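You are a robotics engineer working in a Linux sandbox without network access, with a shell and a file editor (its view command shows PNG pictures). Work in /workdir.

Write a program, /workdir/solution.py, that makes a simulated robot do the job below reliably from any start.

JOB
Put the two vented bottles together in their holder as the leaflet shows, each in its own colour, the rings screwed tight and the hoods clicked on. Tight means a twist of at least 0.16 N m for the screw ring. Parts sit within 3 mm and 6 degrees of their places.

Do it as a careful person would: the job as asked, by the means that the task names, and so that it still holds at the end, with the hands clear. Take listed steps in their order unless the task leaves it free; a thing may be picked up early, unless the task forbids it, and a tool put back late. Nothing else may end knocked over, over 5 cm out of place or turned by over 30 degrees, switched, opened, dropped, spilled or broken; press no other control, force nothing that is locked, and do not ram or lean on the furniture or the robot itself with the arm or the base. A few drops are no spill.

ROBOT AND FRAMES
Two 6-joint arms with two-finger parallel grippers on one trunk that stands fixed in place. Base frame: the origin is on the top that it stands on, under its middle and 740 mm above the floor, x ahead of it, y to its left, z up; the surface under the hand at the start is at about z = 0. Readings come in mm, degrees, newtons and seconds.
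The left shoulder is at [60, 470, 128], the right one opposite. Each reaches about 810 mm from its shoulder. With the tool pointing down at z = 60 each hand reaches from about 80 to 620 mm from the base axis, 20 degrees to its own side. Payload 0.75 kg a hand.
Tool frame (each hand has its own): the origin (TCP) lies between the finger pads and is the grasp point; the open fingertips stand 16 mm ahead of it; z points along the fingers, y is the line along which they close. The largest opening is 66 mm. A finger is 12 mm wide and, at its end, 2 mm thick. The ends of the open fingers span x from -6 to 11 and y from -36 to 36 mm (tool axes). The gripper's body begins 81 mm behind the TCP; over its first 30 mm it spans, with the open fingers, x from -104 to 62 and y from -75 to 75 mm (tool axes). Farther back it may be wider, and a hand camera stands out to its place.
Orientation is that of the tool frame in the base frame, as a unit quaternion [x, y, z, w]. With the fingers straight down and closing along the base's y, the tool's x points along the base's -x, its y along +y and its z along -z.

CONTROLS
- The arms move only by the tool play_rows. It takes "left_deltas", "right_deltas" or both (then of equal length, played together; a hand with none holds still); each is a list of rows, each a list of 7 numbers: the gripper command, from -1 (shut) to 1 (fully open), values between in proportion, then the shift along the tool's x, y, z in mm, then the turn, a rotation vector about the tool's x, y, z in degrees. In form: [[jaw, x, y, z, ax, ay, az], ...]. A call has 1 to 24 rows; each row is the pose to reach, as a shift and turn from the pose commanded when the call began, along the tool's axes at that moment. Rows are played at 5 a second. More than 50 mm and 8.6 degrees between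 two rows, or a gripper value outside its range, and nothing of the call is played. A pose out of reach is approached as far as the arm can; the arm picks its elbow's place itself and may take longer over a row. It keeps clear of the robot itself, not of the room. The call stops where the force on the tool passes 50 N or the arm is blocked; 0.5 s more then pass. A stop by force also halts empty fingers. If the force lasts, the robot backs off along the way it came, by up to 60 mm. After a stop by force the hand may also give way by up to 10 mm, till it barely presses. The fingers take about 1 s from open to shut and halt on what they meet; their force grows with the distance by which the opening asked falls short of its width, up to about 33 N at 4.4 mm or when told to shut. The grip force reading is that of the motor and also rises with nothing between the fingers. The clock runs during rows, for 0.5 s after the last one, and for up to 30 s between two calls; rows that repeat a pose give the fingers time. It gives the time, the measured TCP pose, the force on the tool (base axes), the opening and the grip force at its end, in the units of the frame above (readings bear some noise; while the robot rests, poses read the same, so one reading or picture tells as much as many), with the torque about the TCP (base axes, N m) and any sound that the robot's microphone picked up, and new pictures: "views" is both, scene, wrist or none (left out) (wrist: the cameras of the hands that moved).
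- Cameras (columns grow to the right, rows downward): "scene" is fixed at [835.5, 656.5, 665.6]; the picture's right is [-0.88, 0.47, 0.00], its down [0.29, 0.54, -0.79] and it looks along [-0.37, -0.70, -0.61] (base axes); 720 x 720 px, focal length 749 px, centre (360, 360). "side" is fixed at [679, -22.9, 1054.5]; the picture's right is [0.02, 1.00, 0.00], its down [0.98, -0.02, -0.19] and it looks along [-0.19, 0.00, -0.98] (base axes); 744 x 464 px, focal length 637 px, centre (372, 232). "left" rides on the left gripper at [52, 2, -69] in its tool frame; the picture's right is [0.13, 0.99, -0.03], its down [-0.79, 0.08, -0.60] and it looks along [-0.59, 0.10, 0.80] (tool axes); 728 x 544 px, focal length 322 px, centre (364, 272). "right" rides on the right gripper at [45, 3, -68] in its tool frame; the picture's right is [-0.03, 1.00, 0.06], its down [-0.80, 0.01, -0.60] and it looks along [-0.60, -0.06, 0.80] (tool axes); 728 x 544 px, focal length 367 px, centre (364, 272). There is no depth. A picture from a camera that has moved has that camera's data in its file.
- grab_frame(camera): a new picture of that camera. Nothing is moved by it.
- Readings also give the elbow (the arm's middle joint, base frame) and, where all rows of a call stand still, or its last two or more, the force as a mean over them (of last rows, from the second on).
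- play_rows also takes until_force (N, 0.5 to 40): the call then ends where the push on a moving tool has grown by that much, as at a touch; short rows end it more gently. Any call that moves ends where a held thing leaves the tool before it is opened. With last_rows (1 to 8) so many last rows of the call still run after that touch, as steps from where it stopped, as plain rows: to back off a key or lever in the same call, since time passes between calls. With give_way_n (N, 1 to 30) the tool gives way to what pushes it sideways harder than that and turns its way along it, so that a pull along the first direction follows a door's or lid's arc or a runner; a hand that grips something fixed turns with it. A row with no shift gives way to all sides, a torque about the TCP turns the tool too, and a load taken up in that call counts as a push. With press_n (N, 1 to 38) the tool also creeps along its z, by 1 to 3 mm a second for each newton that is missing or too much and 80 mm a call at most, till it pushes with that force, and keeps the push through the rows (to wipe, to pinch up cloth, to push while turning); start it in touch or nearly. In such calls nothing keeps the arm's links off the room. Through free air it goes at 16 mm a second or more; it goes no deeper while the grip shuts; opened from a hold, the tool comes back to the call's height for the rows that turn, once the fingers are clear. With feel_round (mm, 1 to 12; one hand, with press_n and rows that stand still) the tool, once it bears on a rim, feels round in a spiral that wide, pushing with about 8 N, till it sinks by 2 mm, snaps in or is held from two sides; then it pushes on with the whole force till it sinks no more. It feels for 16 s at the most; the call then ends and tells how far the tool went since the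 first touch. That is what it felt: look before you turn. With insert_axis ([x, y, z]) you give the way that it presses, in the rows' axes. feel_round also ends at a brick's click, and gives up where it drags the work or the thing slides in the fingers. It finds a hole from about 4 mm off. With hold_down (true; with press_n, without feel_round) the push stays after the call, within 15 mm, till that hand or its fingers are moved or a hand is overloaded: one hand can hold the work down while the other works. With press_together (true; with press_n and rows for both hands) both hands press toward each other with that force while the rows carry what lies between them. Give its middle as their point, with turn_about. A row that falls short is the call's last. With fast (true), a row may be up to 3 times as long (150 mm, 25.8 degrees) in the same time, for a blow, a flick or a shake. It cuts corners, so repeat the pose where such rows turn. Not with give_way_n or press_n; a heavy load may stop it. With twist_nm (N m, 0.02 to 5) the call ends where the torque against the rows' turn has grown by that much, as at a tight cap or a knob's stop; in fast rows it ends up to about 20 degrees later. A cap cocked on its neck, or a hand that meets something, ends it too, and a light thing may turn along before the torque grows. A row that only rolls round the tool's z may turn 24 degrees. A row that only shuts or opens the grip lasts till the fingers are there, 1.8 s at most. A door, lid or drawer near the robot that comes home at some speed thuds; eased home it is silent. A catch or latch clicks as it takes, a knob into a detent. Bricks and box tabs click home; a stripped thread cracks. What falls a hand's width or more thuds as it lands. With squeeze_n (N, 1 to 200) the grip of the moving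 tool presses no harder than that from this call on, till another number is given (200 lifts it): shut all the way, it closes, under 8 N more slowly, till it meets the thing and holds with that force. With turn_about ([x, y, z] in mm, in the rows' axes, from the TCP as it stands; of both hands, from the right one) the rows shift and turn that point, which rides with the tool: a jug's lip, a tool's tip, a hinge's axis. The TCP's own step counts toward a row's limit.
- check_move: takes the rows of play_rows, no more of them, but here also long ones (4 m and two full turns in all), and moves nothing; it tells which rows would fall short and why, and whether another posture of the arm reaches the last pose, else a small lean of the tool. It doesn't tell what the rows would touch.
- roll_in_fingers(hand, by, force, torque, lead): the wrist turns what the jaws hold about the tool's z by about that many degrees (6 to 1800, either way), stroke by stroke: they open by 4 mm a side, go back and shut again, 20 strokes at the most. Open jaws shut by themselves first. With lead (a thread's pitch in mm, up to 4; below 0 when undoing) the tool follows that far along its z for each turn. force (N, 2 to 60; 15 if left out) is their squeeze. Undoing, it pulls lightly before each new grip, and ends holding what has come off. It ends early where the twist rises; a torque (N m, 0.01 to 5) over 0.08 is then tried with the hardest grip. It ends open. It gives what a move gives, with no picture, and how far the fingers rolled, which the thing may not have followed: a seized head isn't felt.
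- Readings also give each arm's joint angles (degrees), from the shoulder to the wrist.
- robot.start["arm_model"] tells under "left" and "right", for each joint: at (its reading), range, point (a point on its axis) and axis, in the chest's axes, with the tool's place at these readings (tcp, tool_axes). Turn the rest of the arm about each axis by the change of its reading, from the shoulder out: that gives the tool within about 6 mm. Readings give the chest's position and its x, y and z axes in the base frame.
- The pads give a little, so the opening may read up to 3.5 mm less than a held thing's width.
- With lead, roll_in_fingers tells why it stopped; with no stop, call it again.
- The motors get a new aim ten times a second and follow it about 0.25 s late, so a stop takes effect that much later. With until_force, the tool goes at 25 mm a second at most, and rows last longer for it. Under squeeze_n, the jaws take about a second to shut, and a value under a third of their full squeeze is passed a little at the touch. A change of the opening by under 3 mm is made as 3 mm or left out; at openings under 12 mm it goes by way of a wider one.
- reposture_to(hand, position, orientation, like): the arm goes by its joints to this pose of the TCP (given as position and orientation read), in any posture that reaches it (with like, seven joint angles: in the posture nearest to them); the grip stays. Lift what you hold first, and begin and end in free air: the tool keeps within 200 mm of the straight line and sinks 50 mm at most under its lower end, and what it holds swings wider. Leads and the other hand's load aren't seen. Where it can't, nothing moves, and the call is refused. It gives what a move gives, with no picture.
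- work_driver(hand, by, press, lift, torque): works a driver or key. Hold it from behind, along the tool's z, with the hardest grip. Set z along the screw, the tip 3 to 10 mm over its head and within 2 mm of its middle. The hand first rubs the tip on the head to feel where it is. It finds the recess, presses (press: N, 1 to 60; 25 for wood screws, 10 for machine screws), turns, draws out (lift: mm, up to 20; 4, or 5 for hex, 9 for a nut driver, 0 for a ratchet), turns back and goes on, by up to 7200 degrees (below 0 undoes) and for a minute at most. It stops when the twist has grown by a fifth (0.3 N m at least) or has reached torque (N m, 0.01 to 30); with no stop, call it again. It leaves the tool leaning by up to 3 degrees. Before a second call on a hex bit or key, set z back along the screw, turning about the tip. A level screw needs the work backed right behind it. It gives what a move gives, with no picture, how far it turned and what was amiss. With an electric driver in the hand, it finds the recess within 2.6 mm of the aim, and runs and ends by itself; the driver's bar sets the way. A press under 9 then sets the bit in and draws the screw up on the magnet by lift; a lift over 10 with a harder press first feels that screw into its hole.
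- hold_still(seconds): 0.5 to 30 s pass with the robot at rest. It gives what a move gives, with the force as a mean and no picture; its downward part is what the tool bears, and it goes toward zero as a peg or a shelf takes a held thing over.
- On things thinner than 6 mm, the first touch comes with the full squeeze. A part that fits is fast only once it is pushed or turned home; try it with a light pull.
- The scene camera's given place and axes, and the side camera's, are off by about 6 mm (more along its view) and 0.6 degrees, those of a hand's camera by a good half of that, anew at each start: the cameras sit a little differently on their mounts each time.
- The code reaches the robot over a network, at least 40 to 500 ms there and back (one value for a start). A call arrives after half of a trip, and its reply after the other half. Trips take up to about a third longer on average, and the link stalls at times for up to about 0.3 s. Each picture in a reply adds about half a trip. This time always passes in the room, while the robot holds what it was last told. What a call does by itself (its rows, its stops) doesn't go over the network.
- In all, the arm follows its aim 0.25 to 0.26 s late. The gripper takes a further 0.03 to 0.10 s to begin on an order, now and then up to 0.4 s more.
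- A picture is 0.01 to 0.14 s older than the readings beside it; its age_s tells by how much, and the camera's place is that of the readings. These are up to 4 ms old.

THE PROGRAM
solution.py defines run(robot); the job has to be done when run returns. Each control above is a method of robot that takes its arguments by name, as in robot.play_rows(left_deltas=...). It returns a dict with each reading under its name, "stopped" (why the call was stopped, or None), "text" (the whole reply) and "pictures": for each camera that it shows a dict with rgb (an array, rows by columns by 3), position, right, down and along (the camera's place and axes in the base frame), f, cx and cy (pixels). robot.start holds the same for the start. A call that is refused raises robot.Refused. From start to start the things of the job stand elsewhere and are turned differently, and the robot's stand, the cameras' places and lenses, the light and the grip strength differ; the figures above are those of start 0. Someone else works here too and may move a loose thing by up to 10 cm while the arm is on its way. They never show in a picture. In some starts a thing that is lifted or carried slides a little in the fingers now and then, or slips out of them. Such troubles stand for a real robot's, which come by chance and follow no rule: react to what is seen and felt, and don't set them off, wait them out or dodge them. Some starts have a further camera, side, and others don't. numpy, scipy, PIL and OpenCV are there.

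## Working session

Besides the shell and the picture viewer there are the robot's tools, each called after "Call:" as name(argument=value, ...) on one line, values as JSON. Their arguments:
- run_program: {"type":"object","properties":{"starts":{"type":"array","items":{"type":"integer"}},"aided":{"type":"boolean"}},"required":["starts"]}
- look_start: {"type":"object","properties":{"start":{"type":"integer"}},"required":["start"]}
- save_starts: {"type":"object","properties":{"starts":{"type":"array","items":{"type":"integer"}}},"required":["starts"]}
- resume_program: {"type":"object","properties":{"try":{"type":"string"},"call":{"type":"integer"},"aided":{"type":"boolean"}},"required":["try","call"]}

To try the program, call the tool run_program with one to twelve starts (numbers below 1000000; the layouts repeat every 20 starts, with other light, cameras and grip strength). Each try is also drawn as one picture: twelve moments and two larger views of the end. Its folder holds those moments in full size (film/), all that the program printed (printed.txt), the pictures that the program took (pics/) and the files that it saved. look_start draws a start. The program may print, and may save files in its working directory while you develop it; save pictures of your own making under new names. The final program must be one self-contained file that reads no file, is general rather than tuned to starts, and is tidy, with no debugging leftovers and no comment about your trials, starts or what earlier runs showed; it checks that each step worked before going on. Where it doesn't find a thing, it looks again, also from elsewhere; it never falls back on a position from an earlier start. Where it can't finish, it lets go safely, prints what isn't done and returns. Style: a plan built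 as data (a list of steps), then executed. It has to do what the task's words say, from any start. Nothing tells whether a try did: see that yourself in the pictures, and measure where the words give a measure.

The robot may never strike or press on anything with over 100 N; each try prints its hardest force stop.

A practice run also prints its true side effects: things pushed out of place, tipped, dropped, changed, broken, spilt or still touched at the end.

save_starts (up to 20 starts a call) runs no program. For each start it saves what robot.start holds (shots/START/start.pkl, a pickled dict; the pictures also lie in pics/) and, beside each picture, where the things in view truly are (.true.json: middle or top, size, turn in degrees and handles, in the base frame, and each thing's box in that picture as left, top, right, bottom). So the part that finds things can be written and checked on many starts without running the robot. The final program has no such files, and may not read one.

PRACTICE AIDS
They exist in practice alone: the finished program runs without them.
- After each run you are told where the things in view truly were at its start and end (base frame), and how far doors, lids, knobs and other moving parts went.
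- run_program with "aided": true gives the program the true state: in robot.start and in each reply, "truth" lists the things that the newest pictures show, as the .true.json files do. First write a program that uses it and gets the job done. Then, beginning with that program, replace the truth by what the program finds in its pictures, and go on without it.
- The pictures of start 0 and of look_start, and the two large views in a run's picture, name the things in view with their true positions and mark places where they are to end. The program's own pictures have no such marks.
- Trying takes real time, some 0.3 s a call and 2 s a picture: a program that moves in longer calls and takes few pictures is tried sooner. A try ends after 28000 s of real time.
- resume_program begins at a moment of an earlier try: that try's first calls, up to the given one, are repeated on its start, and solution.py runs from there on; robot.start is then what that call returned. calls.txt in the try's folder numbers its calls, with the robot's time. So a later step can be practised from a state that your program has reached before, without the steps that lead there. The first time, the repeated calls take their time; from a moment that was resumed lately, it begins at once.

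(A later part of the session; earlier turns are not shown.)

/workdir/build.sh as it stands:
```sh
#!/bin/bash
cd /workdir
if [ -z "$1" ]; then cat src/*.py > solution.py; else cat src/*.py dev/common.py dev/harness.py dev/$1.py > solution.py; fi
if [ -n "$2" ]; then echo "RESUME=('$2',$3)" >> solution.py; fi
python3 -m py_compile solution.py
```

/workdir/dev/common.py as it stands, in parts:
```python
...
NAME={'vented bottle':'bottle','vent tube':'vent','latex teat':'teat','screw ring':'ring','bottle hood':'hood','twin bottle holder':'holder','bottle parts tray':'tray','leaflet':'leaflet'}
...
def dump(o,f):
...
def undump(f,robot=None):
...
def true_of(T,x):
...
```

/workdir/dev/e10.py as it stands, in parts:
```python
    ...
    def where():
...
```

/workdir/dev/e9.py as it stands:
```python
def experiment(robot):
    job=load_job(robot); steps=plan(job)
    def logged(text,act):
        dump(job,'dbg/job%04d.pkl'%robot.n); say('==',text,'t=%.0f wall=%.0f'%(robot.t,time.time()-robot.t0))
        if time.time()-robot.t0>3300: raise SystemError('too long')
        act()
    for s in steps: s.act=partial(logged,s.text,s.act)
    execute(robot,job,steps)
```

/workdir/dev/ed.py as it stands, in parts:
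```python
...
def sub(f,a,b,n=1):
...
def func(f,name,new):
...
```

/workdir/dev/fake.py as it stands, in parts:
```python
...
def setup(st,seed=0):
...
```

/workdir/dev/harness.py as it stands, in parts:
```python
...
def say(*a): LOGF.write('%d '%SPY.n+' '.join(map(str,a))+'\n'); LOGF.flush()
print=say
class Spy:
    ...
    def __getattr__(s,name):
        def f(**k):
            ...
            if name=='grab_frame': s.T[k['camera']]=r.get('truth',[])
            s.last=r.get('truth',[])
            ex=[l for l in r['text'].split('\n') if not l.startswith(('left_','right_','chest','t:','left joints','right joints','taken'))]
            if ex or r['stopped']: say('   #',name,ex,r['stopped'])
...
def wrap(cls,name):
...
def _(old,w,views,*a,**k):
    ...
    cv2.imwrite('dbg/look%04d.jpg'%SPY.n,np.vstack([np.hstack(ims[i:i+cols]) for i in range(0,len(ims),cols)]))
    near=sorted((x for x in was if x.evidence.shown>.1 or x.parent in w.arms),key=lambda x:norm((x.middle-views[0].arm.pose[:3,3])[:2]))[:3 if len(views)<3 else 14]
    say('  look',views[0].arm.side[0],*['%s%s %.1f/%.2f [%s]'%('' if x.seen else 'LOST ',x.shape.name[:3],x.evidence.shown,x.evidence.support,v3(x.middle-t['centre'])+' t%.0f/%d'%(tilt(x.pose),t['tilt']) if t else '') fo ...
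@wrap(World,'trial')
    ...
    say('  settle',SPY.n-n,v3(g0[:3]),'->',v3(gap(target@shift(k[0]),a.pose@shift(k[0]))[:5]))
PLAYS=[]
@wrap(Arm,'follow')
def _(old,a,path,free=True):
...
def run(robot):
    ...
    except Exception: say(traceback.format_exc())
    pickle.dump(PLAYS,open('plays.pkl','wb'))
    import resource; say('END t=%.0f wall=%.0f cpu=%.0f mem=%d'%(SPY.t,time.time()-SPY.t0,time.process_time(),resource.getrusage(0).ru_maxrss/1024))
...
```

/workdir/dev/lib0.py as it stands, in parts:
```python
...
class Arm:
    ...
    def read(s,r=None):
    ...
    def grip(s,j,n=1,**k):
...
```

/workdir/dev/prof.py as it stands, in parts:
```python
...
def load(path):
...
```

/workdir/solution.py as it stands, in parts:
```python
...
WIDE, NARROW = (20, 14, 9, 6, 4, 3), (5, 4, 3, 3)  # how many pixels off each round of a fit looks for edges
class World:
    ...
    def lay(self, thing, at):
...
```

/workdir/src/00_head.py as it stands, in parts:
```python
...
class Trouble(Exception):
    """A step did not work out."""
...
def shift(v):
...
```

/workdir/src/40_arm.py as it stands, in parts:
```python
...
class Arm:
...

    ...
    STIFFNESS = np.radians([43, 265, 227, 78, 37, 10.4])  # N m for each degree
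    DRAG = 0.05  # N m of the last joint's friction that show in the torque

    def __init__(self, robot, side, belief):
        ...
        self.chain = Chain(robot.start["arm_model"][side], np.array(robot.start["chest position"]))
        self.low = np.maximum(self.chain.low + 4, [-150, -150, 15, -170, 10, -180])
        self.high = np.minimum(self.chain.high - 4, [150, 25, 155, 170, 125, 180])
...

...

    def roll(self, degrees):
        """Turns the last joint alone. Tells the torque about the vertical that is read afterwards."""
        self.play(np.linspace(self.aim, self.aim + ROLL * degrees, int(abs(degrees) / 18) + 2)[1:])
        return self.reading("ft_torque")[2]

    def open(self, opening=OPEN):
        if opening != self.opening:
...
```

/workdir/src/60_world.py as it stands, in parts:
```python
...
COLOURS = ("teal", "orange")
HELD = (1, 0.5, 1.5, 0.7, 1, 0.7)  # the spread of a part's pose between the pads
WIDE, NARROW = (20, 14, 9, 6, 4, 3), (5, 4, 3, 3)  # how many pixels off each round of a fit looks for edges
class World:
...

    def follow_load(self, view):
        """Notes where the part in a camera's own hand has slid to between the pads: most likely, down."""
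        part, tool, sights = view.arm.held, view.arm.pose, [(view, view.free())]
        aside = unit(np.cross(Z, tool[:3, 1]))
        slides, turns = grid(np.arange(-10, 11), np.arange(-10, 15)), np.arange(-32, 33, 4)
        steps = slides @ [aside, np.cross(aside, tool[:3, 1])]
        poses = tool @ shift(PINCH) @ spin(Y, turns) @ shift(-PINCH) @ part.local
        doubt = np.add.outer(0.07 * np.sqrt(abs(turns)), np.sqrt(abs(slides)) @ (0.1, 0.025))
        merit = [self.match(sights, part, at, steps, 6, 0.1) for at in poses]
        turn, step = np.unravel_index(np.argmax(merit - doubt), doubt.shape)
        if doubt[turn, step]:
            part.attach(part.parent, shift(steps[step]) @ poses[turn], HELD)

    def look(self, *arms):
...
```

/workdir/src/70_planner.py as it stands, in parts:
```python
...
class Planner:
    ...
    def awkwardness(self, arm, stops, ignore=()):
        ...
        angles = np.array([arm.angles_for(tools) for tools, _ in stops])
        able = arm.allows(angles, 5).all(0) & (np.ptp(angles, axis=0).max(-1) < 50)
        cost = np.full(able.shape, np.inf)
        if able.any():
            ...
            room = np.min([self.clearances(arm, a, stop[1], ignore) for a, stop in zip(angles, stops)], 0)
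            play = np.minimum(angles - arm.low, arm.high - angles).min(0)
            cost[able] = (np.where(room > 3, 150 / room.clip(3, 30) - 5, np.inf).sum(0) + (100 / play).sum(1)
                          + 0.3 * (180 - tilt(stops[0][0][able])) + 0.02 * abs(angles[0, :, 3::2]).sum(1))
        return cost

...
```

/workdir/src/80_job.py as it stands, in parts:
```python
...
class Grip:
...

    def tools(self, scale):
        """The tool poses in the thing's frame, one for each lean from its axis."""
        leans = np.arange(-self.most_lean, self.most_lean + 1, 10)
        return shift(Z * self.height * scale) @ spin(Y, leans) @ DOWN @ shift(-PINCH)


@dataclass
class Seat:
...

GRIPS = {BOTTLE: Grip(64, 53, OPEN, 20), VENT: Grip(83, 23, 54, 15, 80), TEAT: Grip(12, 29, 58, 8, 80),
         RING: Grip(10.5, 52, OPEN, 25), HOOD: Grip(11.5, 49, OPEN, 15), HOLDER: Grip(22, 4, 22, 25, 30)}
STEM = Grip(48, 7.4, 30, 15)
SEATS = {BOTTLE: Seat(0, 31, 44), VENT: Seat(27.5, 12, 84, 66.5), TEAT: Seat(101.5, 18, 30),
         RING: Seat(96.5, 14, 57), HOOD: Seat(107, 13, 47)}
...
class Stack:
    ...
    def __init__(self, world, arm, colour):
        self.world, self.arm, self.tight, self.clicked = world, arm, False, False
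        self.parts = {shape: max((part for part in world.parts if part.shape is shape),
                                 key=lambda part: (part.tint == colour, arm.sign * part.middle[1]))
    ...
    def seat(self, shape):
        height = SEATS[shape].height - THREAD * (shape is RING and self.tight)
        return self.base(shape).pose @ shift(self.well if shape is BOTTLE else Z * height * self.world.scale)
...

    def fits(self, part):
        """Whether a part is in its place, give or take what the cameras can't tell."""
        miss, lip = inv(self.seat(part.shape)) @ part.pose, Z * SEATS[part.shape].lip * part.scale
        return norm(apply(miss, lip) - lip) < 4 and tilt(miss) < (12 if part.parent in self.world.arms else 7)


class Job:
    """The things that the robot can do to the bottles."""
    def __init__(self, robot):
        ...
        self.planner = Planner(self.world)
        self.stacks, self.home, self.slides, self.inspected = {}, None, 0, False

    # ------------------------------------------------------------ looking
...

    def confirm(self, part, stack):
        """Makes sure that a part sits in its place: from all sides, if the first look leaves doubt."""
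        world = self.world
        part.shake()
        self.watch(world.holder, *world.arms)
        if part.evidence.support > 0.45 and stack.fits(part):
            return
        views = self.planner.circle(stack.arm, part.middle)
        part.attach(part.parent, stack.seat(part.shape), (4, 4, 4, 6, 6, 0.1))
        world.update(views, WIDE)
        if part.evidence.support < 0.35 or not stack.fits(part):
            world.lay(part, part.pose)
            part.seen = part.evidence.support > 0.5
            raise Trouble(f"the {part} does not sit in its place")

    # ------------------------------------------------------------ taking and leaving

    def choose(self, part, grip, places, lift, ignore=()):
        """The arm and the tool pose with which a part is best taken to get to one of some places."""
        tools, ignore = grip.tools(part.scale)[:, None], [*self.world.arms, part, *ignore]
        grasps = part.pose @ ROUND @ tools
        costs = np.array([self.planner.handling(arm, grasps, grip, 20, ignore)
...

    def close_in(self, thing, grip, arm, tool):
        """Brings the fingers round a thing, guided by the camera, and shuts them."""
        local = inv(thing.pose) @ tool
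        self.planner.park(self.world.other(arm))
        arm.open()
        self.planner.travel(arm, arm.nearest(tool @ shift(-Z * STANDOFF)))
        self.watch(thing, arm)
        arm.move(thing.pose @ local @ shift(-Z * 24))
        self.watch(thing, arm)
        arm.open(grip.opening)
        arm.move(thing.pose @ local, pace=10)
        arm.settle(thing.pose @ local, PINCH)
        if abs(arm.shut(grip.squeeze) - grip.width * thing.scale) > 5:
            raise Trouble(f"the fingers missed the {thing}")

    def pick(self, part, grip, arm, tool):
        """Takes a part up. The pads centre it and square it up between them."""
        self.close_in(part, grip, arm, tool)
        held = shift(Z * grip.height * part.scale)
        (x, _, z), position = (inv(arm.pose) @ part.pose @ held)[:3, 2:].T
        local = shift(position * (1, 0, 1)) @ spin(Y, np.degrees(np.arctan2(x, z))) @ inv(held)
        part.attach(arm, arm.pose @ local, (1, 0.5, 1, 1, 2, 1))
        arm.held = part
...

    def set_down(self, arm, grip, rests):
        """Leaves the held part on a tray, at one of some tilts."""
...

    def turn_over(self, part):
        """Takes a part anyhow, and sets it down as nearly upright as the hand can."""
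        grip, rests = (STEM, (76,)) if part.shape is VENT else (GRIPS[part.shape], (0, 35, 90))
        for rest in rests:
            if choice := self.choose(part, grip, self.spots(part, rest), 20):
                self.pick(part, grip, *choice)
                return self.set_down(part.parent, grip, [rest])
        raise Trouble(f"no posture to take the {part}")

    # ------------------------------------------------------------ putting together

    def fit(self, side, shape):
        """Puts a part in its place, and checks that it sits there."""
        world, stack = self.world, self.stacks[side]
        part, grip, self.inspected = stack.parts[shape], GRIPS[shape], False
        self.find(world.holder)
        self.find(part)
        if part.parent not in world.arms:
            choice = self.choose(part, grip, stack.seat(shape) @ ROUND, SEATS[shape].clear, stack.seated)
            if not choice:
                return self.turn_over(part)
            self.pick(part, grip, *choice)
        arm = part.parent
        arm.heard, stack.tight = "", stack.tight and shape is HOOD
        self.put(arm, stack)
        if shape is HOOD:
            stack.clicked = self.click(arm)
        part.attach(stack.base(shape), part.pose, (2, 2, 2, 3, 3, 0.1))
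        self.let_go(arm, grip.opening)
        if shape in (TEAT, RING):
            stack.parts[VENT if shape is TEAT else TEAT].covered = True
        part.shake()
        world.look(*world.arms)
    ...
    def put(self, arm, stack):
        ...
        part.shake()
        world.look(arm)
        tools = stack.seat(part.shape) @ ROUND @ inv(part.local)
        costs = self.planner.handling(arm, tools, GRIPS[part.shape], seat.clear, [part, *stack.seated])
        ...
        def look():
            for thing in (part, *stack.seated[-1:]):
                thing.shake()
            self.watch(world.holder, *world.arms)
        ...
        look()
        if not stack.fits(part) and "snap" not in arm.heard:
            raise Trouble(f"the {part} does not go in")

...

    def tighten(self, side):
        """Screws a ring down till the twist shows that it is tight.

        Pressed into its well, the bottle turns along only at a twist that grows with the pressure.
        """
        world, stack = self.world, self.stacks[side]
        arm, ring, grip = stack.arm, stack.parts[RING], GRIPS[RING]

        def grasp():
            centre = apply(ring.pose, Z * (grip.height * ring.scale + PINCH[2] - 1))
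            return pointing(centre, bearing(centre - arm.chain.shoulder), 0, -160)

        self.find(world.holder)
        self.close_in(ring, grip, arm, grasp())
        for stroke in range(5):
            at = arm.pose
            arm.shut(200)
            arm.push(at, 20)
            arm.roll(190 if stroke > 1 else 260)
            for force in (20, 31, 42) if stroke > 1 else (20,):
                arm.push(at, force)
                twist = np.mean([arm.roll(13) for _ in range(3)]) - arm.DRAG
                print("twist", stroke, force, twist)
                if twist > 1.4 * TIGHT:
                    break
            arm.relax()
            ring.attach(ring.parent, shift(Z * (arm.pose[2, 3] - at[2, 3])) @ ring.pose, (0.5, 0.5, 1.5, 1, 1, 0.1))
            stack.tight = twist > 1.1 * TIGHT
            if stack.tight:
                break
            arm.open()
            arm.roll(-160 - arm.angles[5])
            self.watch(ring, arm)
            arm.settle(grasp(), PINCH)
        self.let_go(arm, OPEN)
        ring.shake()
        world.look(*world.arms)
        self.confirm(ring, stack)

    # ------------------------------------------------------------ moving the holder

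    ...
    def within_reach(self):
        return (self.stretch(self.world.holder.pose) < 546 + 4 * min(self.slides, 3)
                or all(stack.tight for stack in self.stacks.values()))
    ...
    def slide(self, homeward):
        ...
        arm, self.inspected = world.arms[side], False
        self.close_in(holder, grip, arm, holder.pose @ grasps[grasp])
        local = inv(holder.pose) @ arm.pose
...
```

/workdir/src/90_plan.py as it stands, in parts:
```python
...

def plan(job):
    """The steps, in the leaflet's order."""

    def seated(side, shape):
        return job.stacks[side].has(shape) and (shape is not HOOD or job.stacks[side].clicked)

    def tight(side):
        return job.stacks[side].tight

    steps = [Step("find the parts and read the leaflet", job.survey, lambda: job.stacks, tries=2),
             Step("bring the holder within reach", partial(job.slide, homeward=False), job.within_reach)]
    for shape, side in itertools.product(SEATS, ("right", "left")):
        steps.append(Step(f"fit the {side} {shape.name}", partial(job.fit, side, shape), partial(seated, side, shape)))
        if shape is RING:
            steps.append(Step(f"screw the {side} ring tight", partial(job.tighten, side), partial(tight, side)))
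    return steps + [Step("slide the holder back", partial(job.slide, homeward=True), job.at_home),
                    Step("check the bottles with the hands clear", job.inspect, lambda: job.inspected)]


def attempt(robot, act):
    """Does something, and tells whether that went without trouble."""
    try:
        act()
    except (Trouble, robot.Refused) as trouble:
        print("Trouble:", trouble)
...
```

```bash
cd /workdir && cat > dev/slides.py <<'E'
from load import *
import collections
D=[]
for run in sys.argv[1:]:
    last=None; k=0
    for f in sorted(glob.glob(f'/workdir/runs/{run}/dbg/look*.pkl')):
        n=int(f[-8:-4])
        if n<60 or os.path.getsize(f)>5e6: continue
        w,views,T=undump(f); arm=next((a for a in w.arms if a.held),None)
        if not arm: last=None; continue
        x=arm.held
        if str(x)!=last: k+=1; last=str(x); L0=x.local; i=0
        if k>10: break
        i+=1
        if i not in(2,3): continue
        for v in views: v.develop()
        w.update(views,WIDE); v=next(v for v in views if v.arm.side==arm.side)
        b=w.holder if x.shape is BOTTLE else min((p for p in w.parts if p.shape is BOTTLE),key=lambda p:norm(p.middle-x.middle)); off=b.middle-true_of(T,b)['centre']-Z*1.5*(b is w.holder)
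        true=apply(inv(arm.pose),true_of(T,x)['centre']+off)-apply(L0,x.shape.middle*x.scale); tool=arm.pose
        S=grid(np.arange(-14,15),[0],np.arange(-14,15)); M={}
        for sq in (1,.96,.92):
            for sl in (4,6): M[sq,sl]=w.match([(v,v.free())],x,tool@np.diag([1,sq,1,1])@L0,S@tool[:3,:3].T,sl,.1)
        D.append((run,n,x.shape.name,true,-tool[2,:3],M))
pickle.dump((S,D),open('/workdir/v/slides.pkl','wb'))
E
python3 dev/slides.py 017_start15 017_start19 017_start4 017_start2 017_start3; cat > /tmp/t.py <<'E'
import pickle,numpy as np
S,D=pickle.load(open('/workdir/v/slides.pkl','rb')); rng=np.random.default_rng(0)
for sl in (4,6):
 for sq in (1,.96,.92):
  for pa,pd in ((.025,.025),(.05,.025),(.1,.025)):
    out=[]
    for name in ('bottle','vent','teat','ring','hood'):
        E=[]
        for run,n,nm,true,g,M in D:
            if nm!=name: continue
            a=np.cross(g,[0,1,0])
            for s0 in (0*g,0*g,-4*g,-8*g,4*a,-4*a):
                s=S[np.argmax(M[sq,sl]-pa*np.sqrt(abs((S-s0)@a))-pd*np.sqrt(abs((S-s0)@g)))]; E.append([(s-true)@a,(s-true)@g])
        out.append('%s %.1f/%.1f'%(name[:3],*np.sqrt(np.mean(np.square(E),0))))
    print(sl,sq,pa,*out)
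E
python3 /tmp/t.py
```

```text
4 1 0.025 bot 1.1/1.8 ven 1.6/1.4 tea 2.5/4.2 rin 1.2/1.3 hoo 2.3/2.5
4 1 0.05 bot 1.3/2.3 ven 2.1/1.9 tea 1.9/3.1 rin 1.3/1.3 hoo 2.2/2.2
4 1 0.1 bot 1.6/2.8 ven 3.0/2.3 tea 1.7/3.0 rin 1.4/1.4 hoo 2.6/2.0
4 0.96 0.025 bot 0.9/1.5 ven 1.7/1.5 tea 1.8/2.7 rin 1.3/1.1 hoo 2.1/1.9
4 0.96 0.05 bot 1.0/1.4 ven 2.6/1.6 tea 1.6/2.5 rin 1.3/1.0 hoo 2.1/1.8
4 0.96 0.1 bot 2.1/3.0 ven 3.0/2.3 tea 1.7/2.7 rin 1.5/1.6 hoo 2.5/1.8
4 0.92 0.025 bot 1.3/1.4 ven 1.6/1.9 tea 0.9/1.6 rin 1.4/1.6 hoo 2.5/1.9
4 0.92 0.05 bot 1.4/1.5 ven 2.5/1.8 tea 1.3/2.4 rin 1.4/1.5 hoo 2.4/1.7
4 0.92 0.1 bot 2.2/2.8 ven 3.1/2.4 tea 1.5/2.9 rin 1.7/1.8 hoo 2.7/1.7
6 1 0.025 bot 1.2/1.9 ven 2.1/1.9 tea 2.7/3.3 rin 1.3/1.6 hoo 2.3/2.4
6 1 0.05 bot 1.5/2.0 ven 2.6/2.2 tea 2.0/2.8 rin 1.5/1.9 hoo 2.3/2.0
6 1 0.1 bot 2.2/3.4 ven 3.1/2.7 tea 1.8/2.9 rin 2.0/2.6 hoo 2.7/2.1
6 0.96 0.025 bot 1.1/1.7 ven 2.2/1.8 tea 1.8/2.5 rin 1.4/1.2 hoo 2.1/2.0
6 0.96 0.05 bot 1.6/1.7 ven 2.7/2.0 tea 1.6/2.3 rin 1.4/1.4 hoo 2.4/1.9
6 0.96 0.1 bot 2.2/3.3 ven 3.2/2.9 tea 1.7/2.7 rin 2.1/2.5 hoo 2.8/1.7
6 0.92 0.025 bot 1.4/1.8 ven 1.5/1.9 tea 1.3/1.6 rin 1.5/1.2 hoo 2.4/1.7
6 0.92 0.05 bot 1.9/2.0 ven 2.6/1.8 tea 1.5/2.4 rin 1.5/1.2 hoo 2.4/1.8
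6 0.92 0.1 bot 2.2/3.4 ven 3.2/2.9 tea 1.6/2.5 rin 2.3/2.5 hoo 2.8/1.9
```

```bash
cd /workdir && python3 - <<'E'
import sys; sys.path.insert(0,'dev')
from ed import *
func('60_world','follow_load','''
    def follow_load(self, view):
        """Notes where the part in a camera's own hand has slid to between the pads, which squash it a little."""
        part, tool, sights = view.arm.held, view.arm.pose, [(view, view.free())]
        slides, turns = grid(np.arange(-12, 13), [0], np.arange(-12, 13)) @ tool[:3, :3].T, np.arange(-32, 33, 4)
        turned = shift(PINCH) @ spin(Y, turns) @ shift(-PINCH) @ part.local
        squashed = np.diag([1, 0.92 if part.shape is TEAT else 0.97, 1, 1]) @ turned
        merit = [self.match(sights, part, at, slides, 4, 0.1) for at in tool @ squashed]
        doubt = np.add.outer(0.07 * np.sqrt(abs(turns)), 0.035 * np.sqrt(norm(slides, axis=1)))
        turn, slide = np.unravel_index(np.argmax(merit - doubt), doubt.shape)
        if doubt[turn, slide]:
            part.attach(part.parent, shift(slides[slide]) @ tool @ turned[turn], HELD)
''')
sub('60_world','HELD = (1, 0.5, 1.5, 0.7, 1, 0.7)','HELD = (1.5, 0.5, 1.5, 0.7, 1, 0.7)')
J='80_job'
func(J,'tools','''
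    def tools(self, scale):
        """The tool poses in the thing's frame, one for each lean from its axis. From the side they reach deeper."""
        leans = np.arange(-self.most_lean, self.most_lean + 1, 10)
        pinches = Z * self.height * scale - 3 * np.outer(np.sin(np.radians(leans)) ** 3, X)
        return shift(pinches) @ spin(Y, leans) @ DOWN @ shift(-PINCH)
''')
sub(J,'VENT: Grip(83, 23, 54, 15, 80)','VENT: Grip(83, 23, 33, 15, 80)')
sub(J,'''STEM = Grip(48, 7.4, 30, 15)
''','''STEM = Grip(48, 7.4, 30, 15)  # for turning a vent over
PRESS = Grip(48, 14, 14, 0, 20)  # the fingertips just over a hood
''')
func(J,'fits','''
    def fits(self, part):
        """Whether a part is in its place, give or take what the cameras can't tell; if held, whether it will drop in."""
        miss, lip = inv(self.seat(part.shape)) @ part.pose, Z * SEATS[part.shape].lip * part.scale
        slack = 2 if part.parent in self.world.arms else 1
        return norm((apply(miss, lip) - lip) / (1, 1, slack)) < 4 and tilt(miss) < 7 * slack
''')
func(J,'confirm','''
    def confirm(self, part, stack):
        """Makes sure that a part sits in its place: from all sides, if the first looks leave doubt."""
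        world = self.world
        self.find(world.holder)
        part.attach(stack.base(part.shape), stack.seat(part.shape), (2, 2, 2, 3, 3, 0.1))
        for _ in range(2):
            part.shake()
            world.look(*world.arms)
        if part.known and part.evidence.support > 0.45 and stack.fits(part):
            return
        self.find(world.holder)
        views = self.planner.circle(stack.arm, part.middle)
        part.attach(part.parent, stack.seat(part.shape), (4, 4, 4, 6, 6, 0.1))
        world.update(views, WIDE)
        if part.evidence.support < 0.4 or not stack.fits(part):
            world.lay(part, stack.seat(part.shape))
            part.seen = False
            world.search(views, [part], 0.55, toppled=True)
            raise Trouble(f"the {part} does not sit in its place")
''')
func(J,'close_in','''
    def close_in(self, thing, grip, arm, tool):
        """Brings the fingers round a thing, guided by the camera."""
        local = inv(thing.pose) @ tool
        self.planner.park(self.world.other(arm))
        arm.open()
        self.planner.travel(arm, arm.nearest(tool @ shift(-Z * STANDOFF)))
        self.watch(thing, arm)
        arm.move(thing.pose @ shift(Z * 3) @ local @ shift(-Z * 24))
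        self.watch(thing, arm)
        arm.open(grip.opening)
        arm.move(thing.pose @ local, pace=10)
        arm.settle(thing.pose @ local, PINCH)

    def grasp(self, thing, grip, arm, tool):
        self.close_in(thing, grip, arm, tool)
        if abs(arm.shut(grip.squeeze) - grip.width * thing.scale) > 5:
            raise Trouble(f"the fingers missed the {thing}")
''')
sub(J,'''        self.close_in(part, grip, arm, tool)
        held =''','''        self.grasp(part, grip, arm, tool)
        held =''')
sub(J,'self.close_in(holder,','self.grasp(holder,')
sub(J,'self.close_in(ring,','self.grasp(ring,')
sub(J,'(1, 0.5, 1, 1, 2, 1))','HELD)')
func(J,'fit','''
    def fit(self, side, shape):
        """Puts a part in its place, and checks that it sits there."""
        world, stack = self.world, self.stacks[side]
        part, grip, self.inspected = stack.parts[shape], GRIPS[shape], False
        stack.tight, stack.clicked = stack.tight and shape is HOOD, False
        self.find(world.holder)
        self.find(part)
        if part.parent is world.table and not stack.fits(part):
            choice = self.choose(part, grip, stack.seat(shape) @ ROUND, SEATS[shape].clear, stack.seated)
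            if not choice:
                return self.turn_over(part)
            self.pick(part, grip, *choice)
        if (arm := part.parent) in world.arms:
            self.put(arm, stack)
            world.lay(part, part.pose)
            self.let_go(arm, grip.opening)
        stack.cover(shape, True)
        self.confirm(part, stack)
''')
sub(J,'''        part.shake()
        world.look(arm)
        tools =''','''        world.look(arm)
        tools =''')
sub(J,'''            for thing in (part, *stack.seated[-1:]):
''','''            for thing in stack.seated[-1:]:
''')
sub(J,''' and "snap" not in arm.heard:
            raise''',''':
            raise''')
E
grep -n 'covered' src/*.py
```

```text
src/30_belief.py:65:        self.seen, self.covered, self.evidence = False, False, Evidence()
src/60_world.py:30:        return [thing for thing in self.things if thing.known and not thing.covered]
```

```bash
cd /workdir && python3 - <<'E'
import sys; sys.path.insert(0,'dev')
from ed import *
J='80_job'
sub(J,'''        stack.cover(shape, True)
''','''        if shape in (TEAT, RING):
            stack.parts[VENT if shape is TEAT else TEAT].covered = True
''')
sub(J,'''        stack.tight, stack.clicked = stack.tight and shape is HOOD, False
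''','''        stack.clicked = False
''')
sub(J,'''            self.pick(part, grip, *choice)
        if (arm''','''            self.pick(part, grip, *choice)
            stack.screwed = stack.tight = shape is HOOD
        if (arm''')
sub(J,'''        self.world, self.arm, self.tight, self.clicked = world, arm, False, False
''','''        self.world, self.arm = world, arm
        self.screwed = self.tight = self.clicked = False
''')
sub(J,'(shape is RING and self.tight)','(shape is RING and self.screwed)')
func(J,'click','')
func(J,'tighten','''
    def tighten(self, side):
        """Screws a ring down till the twist shows that it is tight.

        Pressed into its well, the bottle turns along only at a twist that grows with the pressure.
        """
        world, stack = self.world, self.stacks[side]
        arm, ring, grip = stack.arm, stack.parts[RING], GRIPS[RING]

        def around(roll):
            centre = apply(ring.pose, Z * (grip.height * ring.scale + PINCH[2] - 1))
            return pointing(centre, bearing(centre - arm.chain.shoulder), 0, roll + arm.offsets[5])

        def twist():
            return np.mean([arm.roll(13) for _ in range(3)])

        self.find(world.holder)
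        self.close_in(ring, grip, arm, around(-160))
        drag = np.mean([twist(), twist()])
        for stroke in range(5):
            arm.roll(-160 - arm.angles[5])
            self.watch(ring, arm)
            arm.settle(around(-160), PINCH)
            at = arm.pose
            arm.shut(200)
            arm.push(at, 20)
            arm.roll(190 if stroke > 1 else 300)
            for force in (20, 31, 42) if stroke > 1 else ():
                arm.push(at, force)
                reached = twist() - drag
                stack.screwed, stack.tight = True, stack.tight or reached > 1.2 * TIGHT
                if reached > 1.5 * TIGHT:
                    break
            arm.relax()
            ring.attach(ring.parent, shift(Z * (arm.pose[2, 3] - at[2, 3])) @ ring.pose, (0.5, 0.5, 1.5, 1, 1, 0.1))
            arm.open()
            arm.move(shift(-Z * 4) @ arm.pose, pace=4, free=False)  # strips off a ring that clings to a finger
            ring.shake(3)
            world.look(arm)
            arm.settle(around(arm.angles[5]), PINCH)
            if stack.tight:
                break
        self.let_go(arm, OPEN)
        self.confirm(ring, stack)

    def click(self, side):
        """Presses a hood down with the fingertips, harder and harder, until it is heard to snap on."""
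        world, stack = self.world, self.stacks[side]
        arm, hood = stack.arm, stack.parts[HOOD]

        def snapped():
            return any("snap" in hand.heard for hand in world.arms)

        if not snapped():
            self.find(world.holder)
            tools = hood.pose @ ROUND @ PRESS.tools(hood.scale)[:, None]
            costs = self.planner.awkwardness(arm, approach(tools, PRESS), [*world.arms, *stack.seated])
            self.close_in(hood, PRESS, arm, tools[cheapest(costs, f"press the {hood}")])
            at = arm.pose
            arm.move(shift(-Z * 5) @ at, pace=3, free=False)
            for force in (10, 18, 26, 34, 42):
                if not snapped():
                    arm.push(at, force)
            self.let_go(arm, PRESS.opening + 6)
            arm.open()
        stack.clicked = snapped()
        world.left.heard = world.right.heard = ""
        if not stack.clicked:
            self.confirm(hood, stack)
''')
func('40_arm','roll','''
    def roll(self, degrees):
        """Turns the last joint alone. Tells the torque against turning onward that is read afterwards."""
        self.play(np.linspace(self.aim, self.aim + ROLL * degrees, int(abs(degrees) / 18) + 2)[1:])
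        return -self.chain.tool(self.angles)[:3, 2] @ self.reading("ft_torque")
''')
sub('40_arm','''    DRAG = 0.05  # N m of the last joint's friction that show in the torque
''','')
func('90_plan','plan','''
def plan(job):
    """The steps, in the leaflet's order."""

    def seated(side, shape):
        return job.stacks[side].has(shape)

    def tight(side):
        return job.stacks[side].tight

    def clicked(side):
        return job.stacks[side].clicked

    steps = [Step("find the parts and read the leaflet", job.survey, lambda: job.stacks, tries=2),
             Step("bring the holder within reach", partial(job.slide, homeward=False), job.within_reach)]
    for shape, side in itertools.product(SEATS, ("right", "left")):
        steps.append(Step(f"fit the {side} {shape.name}", partial(job.fit, side, shape), partial(seated, side, shape)))
        if shape is RING:
            steps.append(Step(f"screw the {side} ring tight", partial(job.tighten, side), partial(tight, side)))
        if shape is HOOD:
            steps.append(Step(f"click the {side} hood on", partial(job.click, side), partial(clicked, side)))
    return steps + [Step("slide the holder back", partial(job.slide, homeward=True), job.at_home),
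                    Step("check the bottles with the hands clear", job.inspect, lambda: job.inspected)]
''')
H='/workdir/dev/harness.py'
sub(H,'''            s.last=r.get('truth',[])
''','''            s.last=r.get('truth',[]); REPLIES.append((s.n,name,{k:v for k,v in r.items() if k not in('pictures','text','truth')},[(NAME.get(t['name']),t['centre'],t['tilt']) for t in s.last if t['name'] in NAME]))
''')
sub(H,'PLAYS=[]\n','''PLAYS=[]; REPLIES=[]; TW=[]
@wrap(Arm,'roll')
def _(old,a,d):
    r=old(a,d)
    if d==13: TW.append('%.0f'%(r*100))
    return r
@wrap(Arm,'push')
def _(old,a,at,f):
    old(a,at,f); TW.append('[%d:%.0f]'%(f,a.reading('wrist_force')[2]))
@wrap(Job,'let_go')
def _(old,*a):
    if TW: say('  twist',*TW); TW.clear()
    old(*a)
''')
sub(H,"    pickle.dump(PLAYS,open('plays.pkl','wb'))","    pickle.dump(PLAYS,open('plays.pkl','wb')); pickle.dump(REPLIES,open('replies.pkl','wb'))")
sub(H,"    near=sorted(","    low=min((v.arm for v in views),key=lambda a:abs(a.pose[1,3]))\n    near=sorted(")
sub(H,"(x.middle-views[0].arm.pose[:3,3])[:2])","x.middle-low.pose[:3,3])")
sub(H,"say('  look',views[0].arm.side[0]","say('  look',low.side[0]")
sub(H,"[:3 if len(views)<3 else 14]","[:3 if len(views)<4 else 14]")
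sub('/workdir/dev/e9.py','''        act()
''','''        try: act()
        except Trouble as t:
            LOST.append('not to be found' in str(t))
            if sum(LOST)>1: raise SystemError(str(t))
            raise
''')
sub('/workdir/dev/e9.py','def experiment','LOST=[]\ndef experiment')
E
sed -n '/^def plan/,/^def attempt/p' src/90_plan.py | wc -l; sed -n '/def tighten/,/moving the holder/p' src/80_job.py | tail -50 | head -30; cat dev/fake.py
```

```text
40
            self.watch(ring, arm)
            arm.settle(around(-160), PINCH)
            at = arm.pose
            arm.shut(200)
            arm.push(at, 20)
            arm.roll(190 if stroke > 1 else 300)
            for force in (20, 31, 42) if stroke > 1 else ():
                arm.push(at, force)
                reached = twist() - drag
                stack.screwed, stack.tight = True, stack.tight or reached > 1.2 * TIGHT
                if reached > 1.5 * TIGHT:
                    break
            arm.relax()
            ring.attach(ring.parent, shift(Z * (arm.pose[2, 3] - at[2, 3])) @ ring.pose, (0.5, 0.5, 1.5, 1, 1, 0.1))
            arm.open()
            arm.move(shift(-Z * 4) @ arm.pose, pace=4, free=False)  # strips off a ring that clings to a finger
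            ring.shake(3)
            world.look(arm)
            arm.settle(around(arm.angles[5]), PINCH)
            if stack.tight:
                break
        self.let_go(arm, OPEN)
        self.confirm(ring, stack)

    def click(self, side):
        """Presses a hood down with the fingertips, harder and harder, until it is heard to snap on."""
        world, stack = self.world, self.stacks[side]
        arm, hood = stack.arm, stack.parts[HOOD]

        def snapped():
"planner-only dry run on the saved layouts: no vision, ideal arms"
from load import *
sys.path.insert(0,'/workdir'); import tr,re
class Fake:
    class Refused(Exception): pass
    def __init__(s,st):
        s.start=tr.start(st); s.r={k:v for k,v in s.start.items() if k!='pictures'}; s.r['text']=''; s.r['stopped']=None; s.rows=s.calls=0
        s.ch={a:Chain(s.start['arm_model'][a],np.array(s.start['chest position'])) for a in('left','right')}
        s.cmd={a:s.ch[a].tool(s.ch[a].from_reading(s.r[a+'_joint angles'])) for a in s.ch}
    def set(s,a,T):
        s.cmd[a]=T; q=s.ch[a].solve(T); assert norm(gap(s.ch[a].tool(q),T))<.1,'reach'; assert (q>s.ch[a].low).all() and (q<s.ch[a].high).all(),('limits',q)
        arm=s.w.left if a=='left' else s.w.right; b=arm.band(q)-arm.trim; q=np.clip(arm.angles,q+b[0],q+b[1]); T=s.ch[a].tool(q); s.calls+=1
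        s.r=dict(s.r); s.r[a+'_position']=T[:3,3]; s.r[a+'_orientation']=Rotation.from_matrix(T[:3,:3]).as_quat(); s.r[a+'_joint angles']=s.ch[a].to_reading(q); s.r[a+'_ft_torque']=[0,0,.3]; return s.r
    def reposture_to(s,hand,position,orientation,like): return s.set(hand,pose(Rotation.from_quat(orientation).as_matrix(),position))
    def play_rows(s,**k):
        for a in s.ch:
            if a+'_deltas' not in k: continue
            R=np.array(k[a+'_deltas']); P=np.r_[[np.eye(4)],pose(rot(R[:,4:]),R[:,1:4])]; d=inv(P[:-1])@P[1:]; s.rows+=len(R); assert len(R)<=24
            assert norm(d[:,:3,3],axis=1).max()<50; rv=rotvec(d); assert ((norm(rv,axis=1)<8.6)|((norm(rv[:,:2],axis=1)<.01)&(abs(rv[:,2])<24))).all(),rv
            s.set(a,s.cmd[a]@P[-1]); s.r[a+'_width']=(R[-1,0]+1)*33 if R[-1,0]>-1 else s.width
        return s.r
def setup(st,seed=0):
    rng=np.random.default_rng(st+100*seed); r=Fake(st); job=Job(r); w=r.w=job.world; T=tr.truth(st); r.looks=0
    tray=[t for t in T if 'tray' in t['name']][0]; sc=tray['size'][0]/280; w.belief.value[w.scale_block]=sc-.98; z0=w.belief.value[w.table.block[0]]=tray['centre'][2]-24.5*sc; w.belief.mean=w.belief.value.copy()
    for name in ('tray','holder','leaflet','bottle','vent','teat','ring','hood'):
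        ts=sorted((t for t in T if NAME.get(t['name'])==name),key=lambda t:-t['centre'][1]); xs=[x for x in w.things if x.shape.name==name]
        if len(ts)!=len(xs): return None
        if name!='tray' and rng.random()<.5: xs=xs[::-1]
        for t,x in zip(ts,xs):
            yaw=t['yaw'] if name=='tray' else t['yaw']%180 if not x.shape.round else rng.random()*360
            at=shift(t['centre'])@spin(Z,yaw)@spin(Y,t['tilt'])@shift(-x.shape.middle*x.scale)
            if t['tilt']>30: at[2,3]+=z0-x.points(at)[:,2].min()+min(3.5,w.floor(x.points(at)[-1:])[0])
            w.lay(x,at)
    def look(*arms): r.looks+=len(arms); [setattr(x,'evidence',Evidence(1,1)) for x in w.things]; return []
    w.look=look
    def search(views,things,*a,**k):
        for x in things: x.seen=True
    w.search=search; circle=job.planner.circle; job.planner.circle=lambda *a,**k:circle(*a,**k) or [0]
    ci=job.close_in
    def close_in(thing,grip,arm,tool): r.width=grip.width*sc; ci(thing,grip,arm,tool); r.notes.append('%s:%s%.0f'%(thing.shape.name[:3],arm.side[0],180-tilt(tool)))
    job.close_in=close_in; r.notes=[]; lg=job.let_go
    def let_go(arm,*a): r.notes[-1]+='>%.0f'%(180-tilt(arm.pose)); arm.heard='snap'; return lg(arm,*a)
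    job.let_go=let_go
    for a in w.arms: a.jump(lookout(a,-1))
    job.stacks={a.side:Stack(w,a,c) for a,c in zip(w.arms,COLOURS[::-1])}
    job.confirm=lambda p,s:p.attach(p.parent,s.seat(p.shape),np.ones(6)); job.home=w.holder.pose; job.click=lambda arm:True; sl=job.slide
    def slide(homeward):
        a=w.holder.pose; sl(homeward); b=w.holder.pose
        if homeward:
            W=np.array([s.well for s in job.stacks.values()]); i=norm(apply(job.home,W)-apply(a,W),axis=1).argmax(); p,q=apply(b,W[i]),apply(a,W[1-i]); d=unit(p-q)*np.sign(W[i,0])
            w.lay(w.holder,shift(p-d*W[i,0])@spin(Z,bearing(d))); r.notes[-1]+='H'
    job.slide=slide
    return r,job
if __name__=='__main__':
    out=sys.stdout; sys.stdout=open(os.devnull,'w'); pr=lambda *a:print(*a,file=out,flush=True); Arm.push=lambda *a:0
    for st in map(int,sys.argv[2:]):
        o=setup(st,int(sys.argv[1]))
        if not o: pr(st,'incomplete truth'); continue
        r,job=o; t=time.time(); h0=job.world.holder.pose
        for s in plan(job):
            try:
                for k in range(4):
                    if not s.done(): s.act()
            except Trouble as e:
                r.notes.append('FAIL[%s]'%e)
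                for a in job.world.arms:
                    if a.held: a.held.seen=False; a.held=None
        pr(st,'%.0fs rob%.0fs c%d l%d'%(time.time()-t,r.rows/5+r.calls*.9,r.calls,r.looks),'slid %.0f->%.0f'%(norm(gap(h0,job.world.holder.pose)[:3]),job.stretch(job.world.holder.pose)),*[n for n in r.notes if 'FAIL' in n or 'H' in n or max(map(int,re.findall(r'\d+',n)))>35])
```

```bash
cd /workdir && python3 - <<'E'
s=open('src/90_plan.py').read()
i=s.index('lambda: job.inspected)]')+len('lambda: job.inspected)]'); j=s.index('\n\n\ndef attempt')
open('src/90_plan.py','w').write(s[:i]+s[j:])
import sys; sys.path.insert(0,'dev')
from ed import *
F='/workdir/dev/fake.py'
sub(F,"[0,0,.3]","[0,0,.3*(arm.opening==0)]")
sub(F,"p.attach(p.parent,","p.attach(s.base(p.shape),")
sub(F," job.click=lambda arm:True;","")
sub(F,"arm.heard='snap';","arm.heard='snap'*(arm.opening==14);")
E
grep -c 'def seated' src/90_plan.py; python3 dev/fake.py 0 0 1 2 3 4 6 7 8 9 10 11 13 15 16 17 18 19 2>&1 | cut -c1-200
```

```text
1
0 6s rob518s c224 l110 slid 0->537
1 7s rob522s c234 l114 slid 24->529
2 7s rob560s c244 l118 slid 19->546 ven:l33>39 hol:r10>10H
Traceback (most recent call last):
  File "/workdir/dev/fake.py", line 63, in <module>
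    if not s.done(): s.act()
                     ~~~~~^^
  File "/workdir/src/80_job.py", line 305, in tighten
    self.close_in(ring, grip, arm, around(-160))
    ~~~~~~~~~~~~~^^^^^^^^^^^^^^^^^^^^^^^^^^^^^^^
  File "/workdir/dev/fake.py", line 40, in close_in
    def close_in(thing,grip,arm,tool): r.width=grip.width*sc; ci(thing,grip,arm,tool); r.notes.append('%s:%s%.0f'%(thing.shape.name[:3],arm.side[0],180-tilt(tool)))
                                                              ~~^^^^^^^^^^^^^^^^^^^^^
  File "/workdir/src/80_job.py", line 178, in close_in
    self.planner.travel(arm, arm.nearest(tool @ shift(-Z * STANDOFF)))
    ~~~~~~~~~~~~~~~~~~~^^^^^^^^^^^^^^^^^^^^^^^^^^^^^^^^^^^^^^^^^^^^^^^
  File "/workdir/src/70_planner.py", line 91, in travel
    arm.follow(min(ways, key=lambda way: way[0])[1])
    ~~~~~~~~~~^^^^^^^^^^^^^^^^^^^^^^^^^^^^^^^^^^^^^^
  File "/workdir/src/40_arm.py", line 162, in follow
    self.play(aims + aims[-1:])
    ~~~~~~~~~^^^^^^^^^^^^^^^^^^
  File "/workdir/src/40_arm.py", line 141, in play
    self.note(self.robot.play_rows(**{f"{self.side}_deltas": rows.tolist()}, **options))
              ~~~~~~~~~~~~~~~~~~~~^^^^^^^^^^^^^^^^^^^^^^^^^^^^^^^^^^^^^^^^^^^^^^^^^^^^^
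  File "/workdir/dev/fake.py", line 20, in play_rows
    s.set(a,s.cmd[a]@P[-1]); s.r[a+'_width']=(R[-1,0]+1)*33 if R[-1,0]>-1 else s.width
    ~~~~~^^^^^^^^^^^^^^^^^^
  File "/workdir/dev/fake.py", line 11, in set
    s.cmd[a]=T; q=s.ch[a].solve(T); assert norm(gap(s.ch[a].tool(q),T))<.1,'reach'; assert (q>s.ch[a].low).all() and (q<s.ch[a].high).all(),('limits',q)
                                           ^^^^^^^^^^^^^^^^^^^^^^^^^^^^^^^
AssertionError: reach
```

```bash
cd /workdir && sed -i "s/T))<.1,'reach'/T))<1.5,'reach'/" dev/fake.py && sed -i 's/< 546 + 4 \* min(self.slides, 3)/< 540 + 6 * min(self.slides, 3)/' src/80_job.py && python3 dev/fake.py 0 3 4 6 7 8 9 10 11 13 15 16 17 18 19 2>&1 | cut -c1-200 && ./build.sh e9
```

```text
3 8s rob514s c216 l105 slid 20->555 ven:l16>69 FAIL[no posture to seat the teal ring] FAIL[the teal ring has moved] hol:r10>10H
4 8s rob547s c240 l118 slid 15->553 hol:l20>20H
6 8s rob570s c245 l118 slid 28->557 ven:l30>60 hol:r0>0H
7 10s rob670s c279 l127 slid 9->583 ven:l4>54 ven:l16>59 hol:l10>10H hol:r10>10H
8 8s rob586s c252 l122 slid 8->595 ven:l16>59 hol:l10>10H hol:r0>0H
9 8s rob584s c252 l122 slid 14->580 hol:l20>20H hol:r20>20H
10 7s rob549s c243 l118 slid 27->563 ven:l37>39 hol:l10>10H
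11 7s rob538s c237 l114 slid 26->528 ven:l47>50
13 9s rob625s c269 l126 slid 10->594 ven:l12>69 hol:l20>20H hol:r10>10H
15 8s rob597s c258 l126 slid 11->621 ven:l21>60 hol:r10>10H hol:l20>20H hol:r10>10H
16 8s rob560s c244 l118 slid 23->569 hol:l10>10H
17 8s rob599s c256 l122 slid 12->589 hol:r10>10H hol:l10>10H
18 7s rob572s c248 l118 slid 32->573 ven:l31>59 hol:r20>20H
19 9s rob605s c255 l122 slid 29->597 ven:l22>69 hol:r10>10H hol:l20>20H
```

```bash
cd /workdir && cat > /tmp/t.py <<'E'
import sys; sys.path.insert(0,'/workdir/dev')
from fake import *
Arm.push=lambda *a:0
r,job=setup(3,0); w=job.world
try:
  for s in plan(job):
    for k in range(4):
        if not s.done(): s.act()
except Trouble as e:
    print(e,r.notes); arm=next(a for a in w.arms if a.held); part=arm.held; st=job.stacks['right']; tools=st.seat(RING)@ROUND@inv(part.local)
    for nm,T in (('at',tools),('back',tools@shift(-Z*65)),('up',shift(Z*57)@tools)):
        q=arm.angles_for(T); ok=np.flatnonzero(arm.allows(q,5)); R=job.planner.clearances(arm,q[ok],66,[part,*st.seated]); print(nm,ok,q[ok,2],R.min(0),R.argmin(0),len(R))
    print([str(t) for t in w.things if t not in (part,*st.seated)],w.holder.pose[:3,3])
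E
python3 /tmp/t.py
```

```text
no posture to seat the teal ring ['hol:r10>10', 'bot:l20>18', 'bot:r30>28', 'ven:r10>8', 'ven:l16>69', 'tea:r0>2', 'tea:l10>8', 'rin:l20']
at [12 13 14 15 16 17] [27.6 33.4 35.8 35.1 31.4 23.7] [32.0 32.0 32.0 28.1 28.6 28.6] [1 1 1 5 5 4] 12
back [12 13 14 15 16] [22.2 31.0 34.3 33.5 28.2] [32.0 32.0 32.0 32.0 32.0] [1 1 1 1 1] 12
up [] [] [] [] 12
['tray', 'tray', 'holder', 'leaflet', 'latex teat', 'teal hood', 'orange bottle', 'blue vent', 'orange ring', 'orange hood'] [373.8  -6.2  -0.8]
```

```bash
cd /workdir && python3 - <<'E'
import sys; sys.path.insert(0,'dev')
from ed import *
J='80_job'
sub('40_arm','[-150, -150, 15, -170, 10, -180]','[-150, -150, 13, -170, 10, -180]')
func('40_arm','allows','')
sub('70_planner','''        able = arm.allows(angles, 5).all(0) & (np.ptp(angles, axis=0).max(-1) < 50)
''','''        play = np.minimum(angles - arm.low, arm.high - angles).min(0)
        able = (play.min(-1) > 0.1) & (np.ptp(angles, axis=0).max(-1) < 50)
''')
sub('70_planner','''            play = np.minimum(angles - arm.low, arm.high - angles).min(0)
            cost[able] = (np.where(room > 3, 150 / room.clip(3, 30) - 5, np.inf).sum(0) + (100 / play).sum(1)
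''','''            cost[able] = (np.where(room > 2, 150 / room.clip(2, 30) - 5, np.inf).sum(0)
                          + (100 / play[able] + 100 * ramp(play[able], 10, 4)).sum(1)
''')
func(J,'spots','''
    def spots(self, part):
        """Poses in which to leave a part on the roomiest spot of each tray, for each tilt from the best on."""
        others = cKDTree(np.concatenate([thing.points(thing.pose)[:, :2] for thing in self.world.in_sight
                                         if thing is not part]))
        floor = grid(np.arange(-80, 81, 10), np.arange(-45, 46, 10), [TRAY_FLOOR]) * part.scale
        spots = [points[others.query(points[:, :2])[0].argmax()]
                 for points in (apply(tray.pose, floor) for tray in self.world.trays)]
        for rest in (76, 45, 20) if part.shape is VENT else (0, 35, 90):
            yield np.concatenate([shift(spot) @ ROUND @ part.shape.resting(rest, part.scale) @ spin(Z, turn)
                                  for spot in spots for turn in (0, 180)])
''')
func(J,'set_down','''
    def set_down(self, arm, grip):
        """Leaves the held part on a tray."""
        part = arm.held
        for spots in self.spots(part):
            costs = self.planner.handling(arm, spots @ inv(part.local), grip, 20, [part])
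            if np.isfinite(costs.min()):
                break
        tool = spots[cheapest(costs, f"set the {part} down")] @ inv(part.local)
        self.planner.travel(arm, arm.nearest(shift(Z * 20) @ tool))
        arm.move(tool, pace=5, free=False)
        self.world.lay(part, part.pose)
        part.seen = False
        self.let_go(arm, grip.opening)
''')
func(J,'turn_over','''
    def turn_over(self, part):
        """Takes a part anyhow, and sets it down so that it is easier to take."""
        grip = STEM if part.shape is VENT else GRIPS[part.shape]
        for spots in self.spots(part):
            if choice := self.choose(part, grip, spots, 20):
                self.pick(part, grip, *choice)
                return self.set_down(part.parent, grip)
        raise Trouble(f"no posture to take the {part}")
''')
sub(J,'''        stack.clicked = False
        self.find(world.holder)
''','''        stack.clicked = False
        if self.fumbled:
            self.withdraw()
        self.fumbled = part.parent in world.arms
        self.find(world.holder)
''')
sub(J,'"""Puts a part in its place, and checks that it sits there."""','"""Puts a part in its place, and checks that it sits there. After two failures it is taken up anew."""')
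sub(J,'''        self.stacks, self.home, self.slides, self.inspected = {}, None, 0, False
''','''        self.stacks, self.home, self.slides = {}, None, 0
        self.fumbled = self.inspected = False
''')
E
grep -n allows src/*.py; python3 dev/fake.py 0 3 2 11 2>&1 | cut -c1-200;  python3 dev/fake.py 1 3 6 10 18 2>&1 | cut -c1-200 && ./build.sh e9
```

```text
3 8s rob586s c253 l118 slid 20->556 ven:l16>69 hol:r10>10H
2 8s rob563s c244 l118 slid 19->546 ven:l33>39 hol:r10>10H
11 7s rob538s c237 l114 slid 26->528 ven:l47>50
3 8s rob568s c246 l118 slid 20->555 ven:l36>50 hol:r10>10H
6 8s rob564s c243 l118 slid 28->557 ven:l6>80 hol:r0>0H
10 8s rob547s c241 l118 slid 27->563 ven:l3>80 hol:l10>10H
18 8s rob570s c248 l118 slid 32->573 ven:l27>60 hol:r20>20H
```

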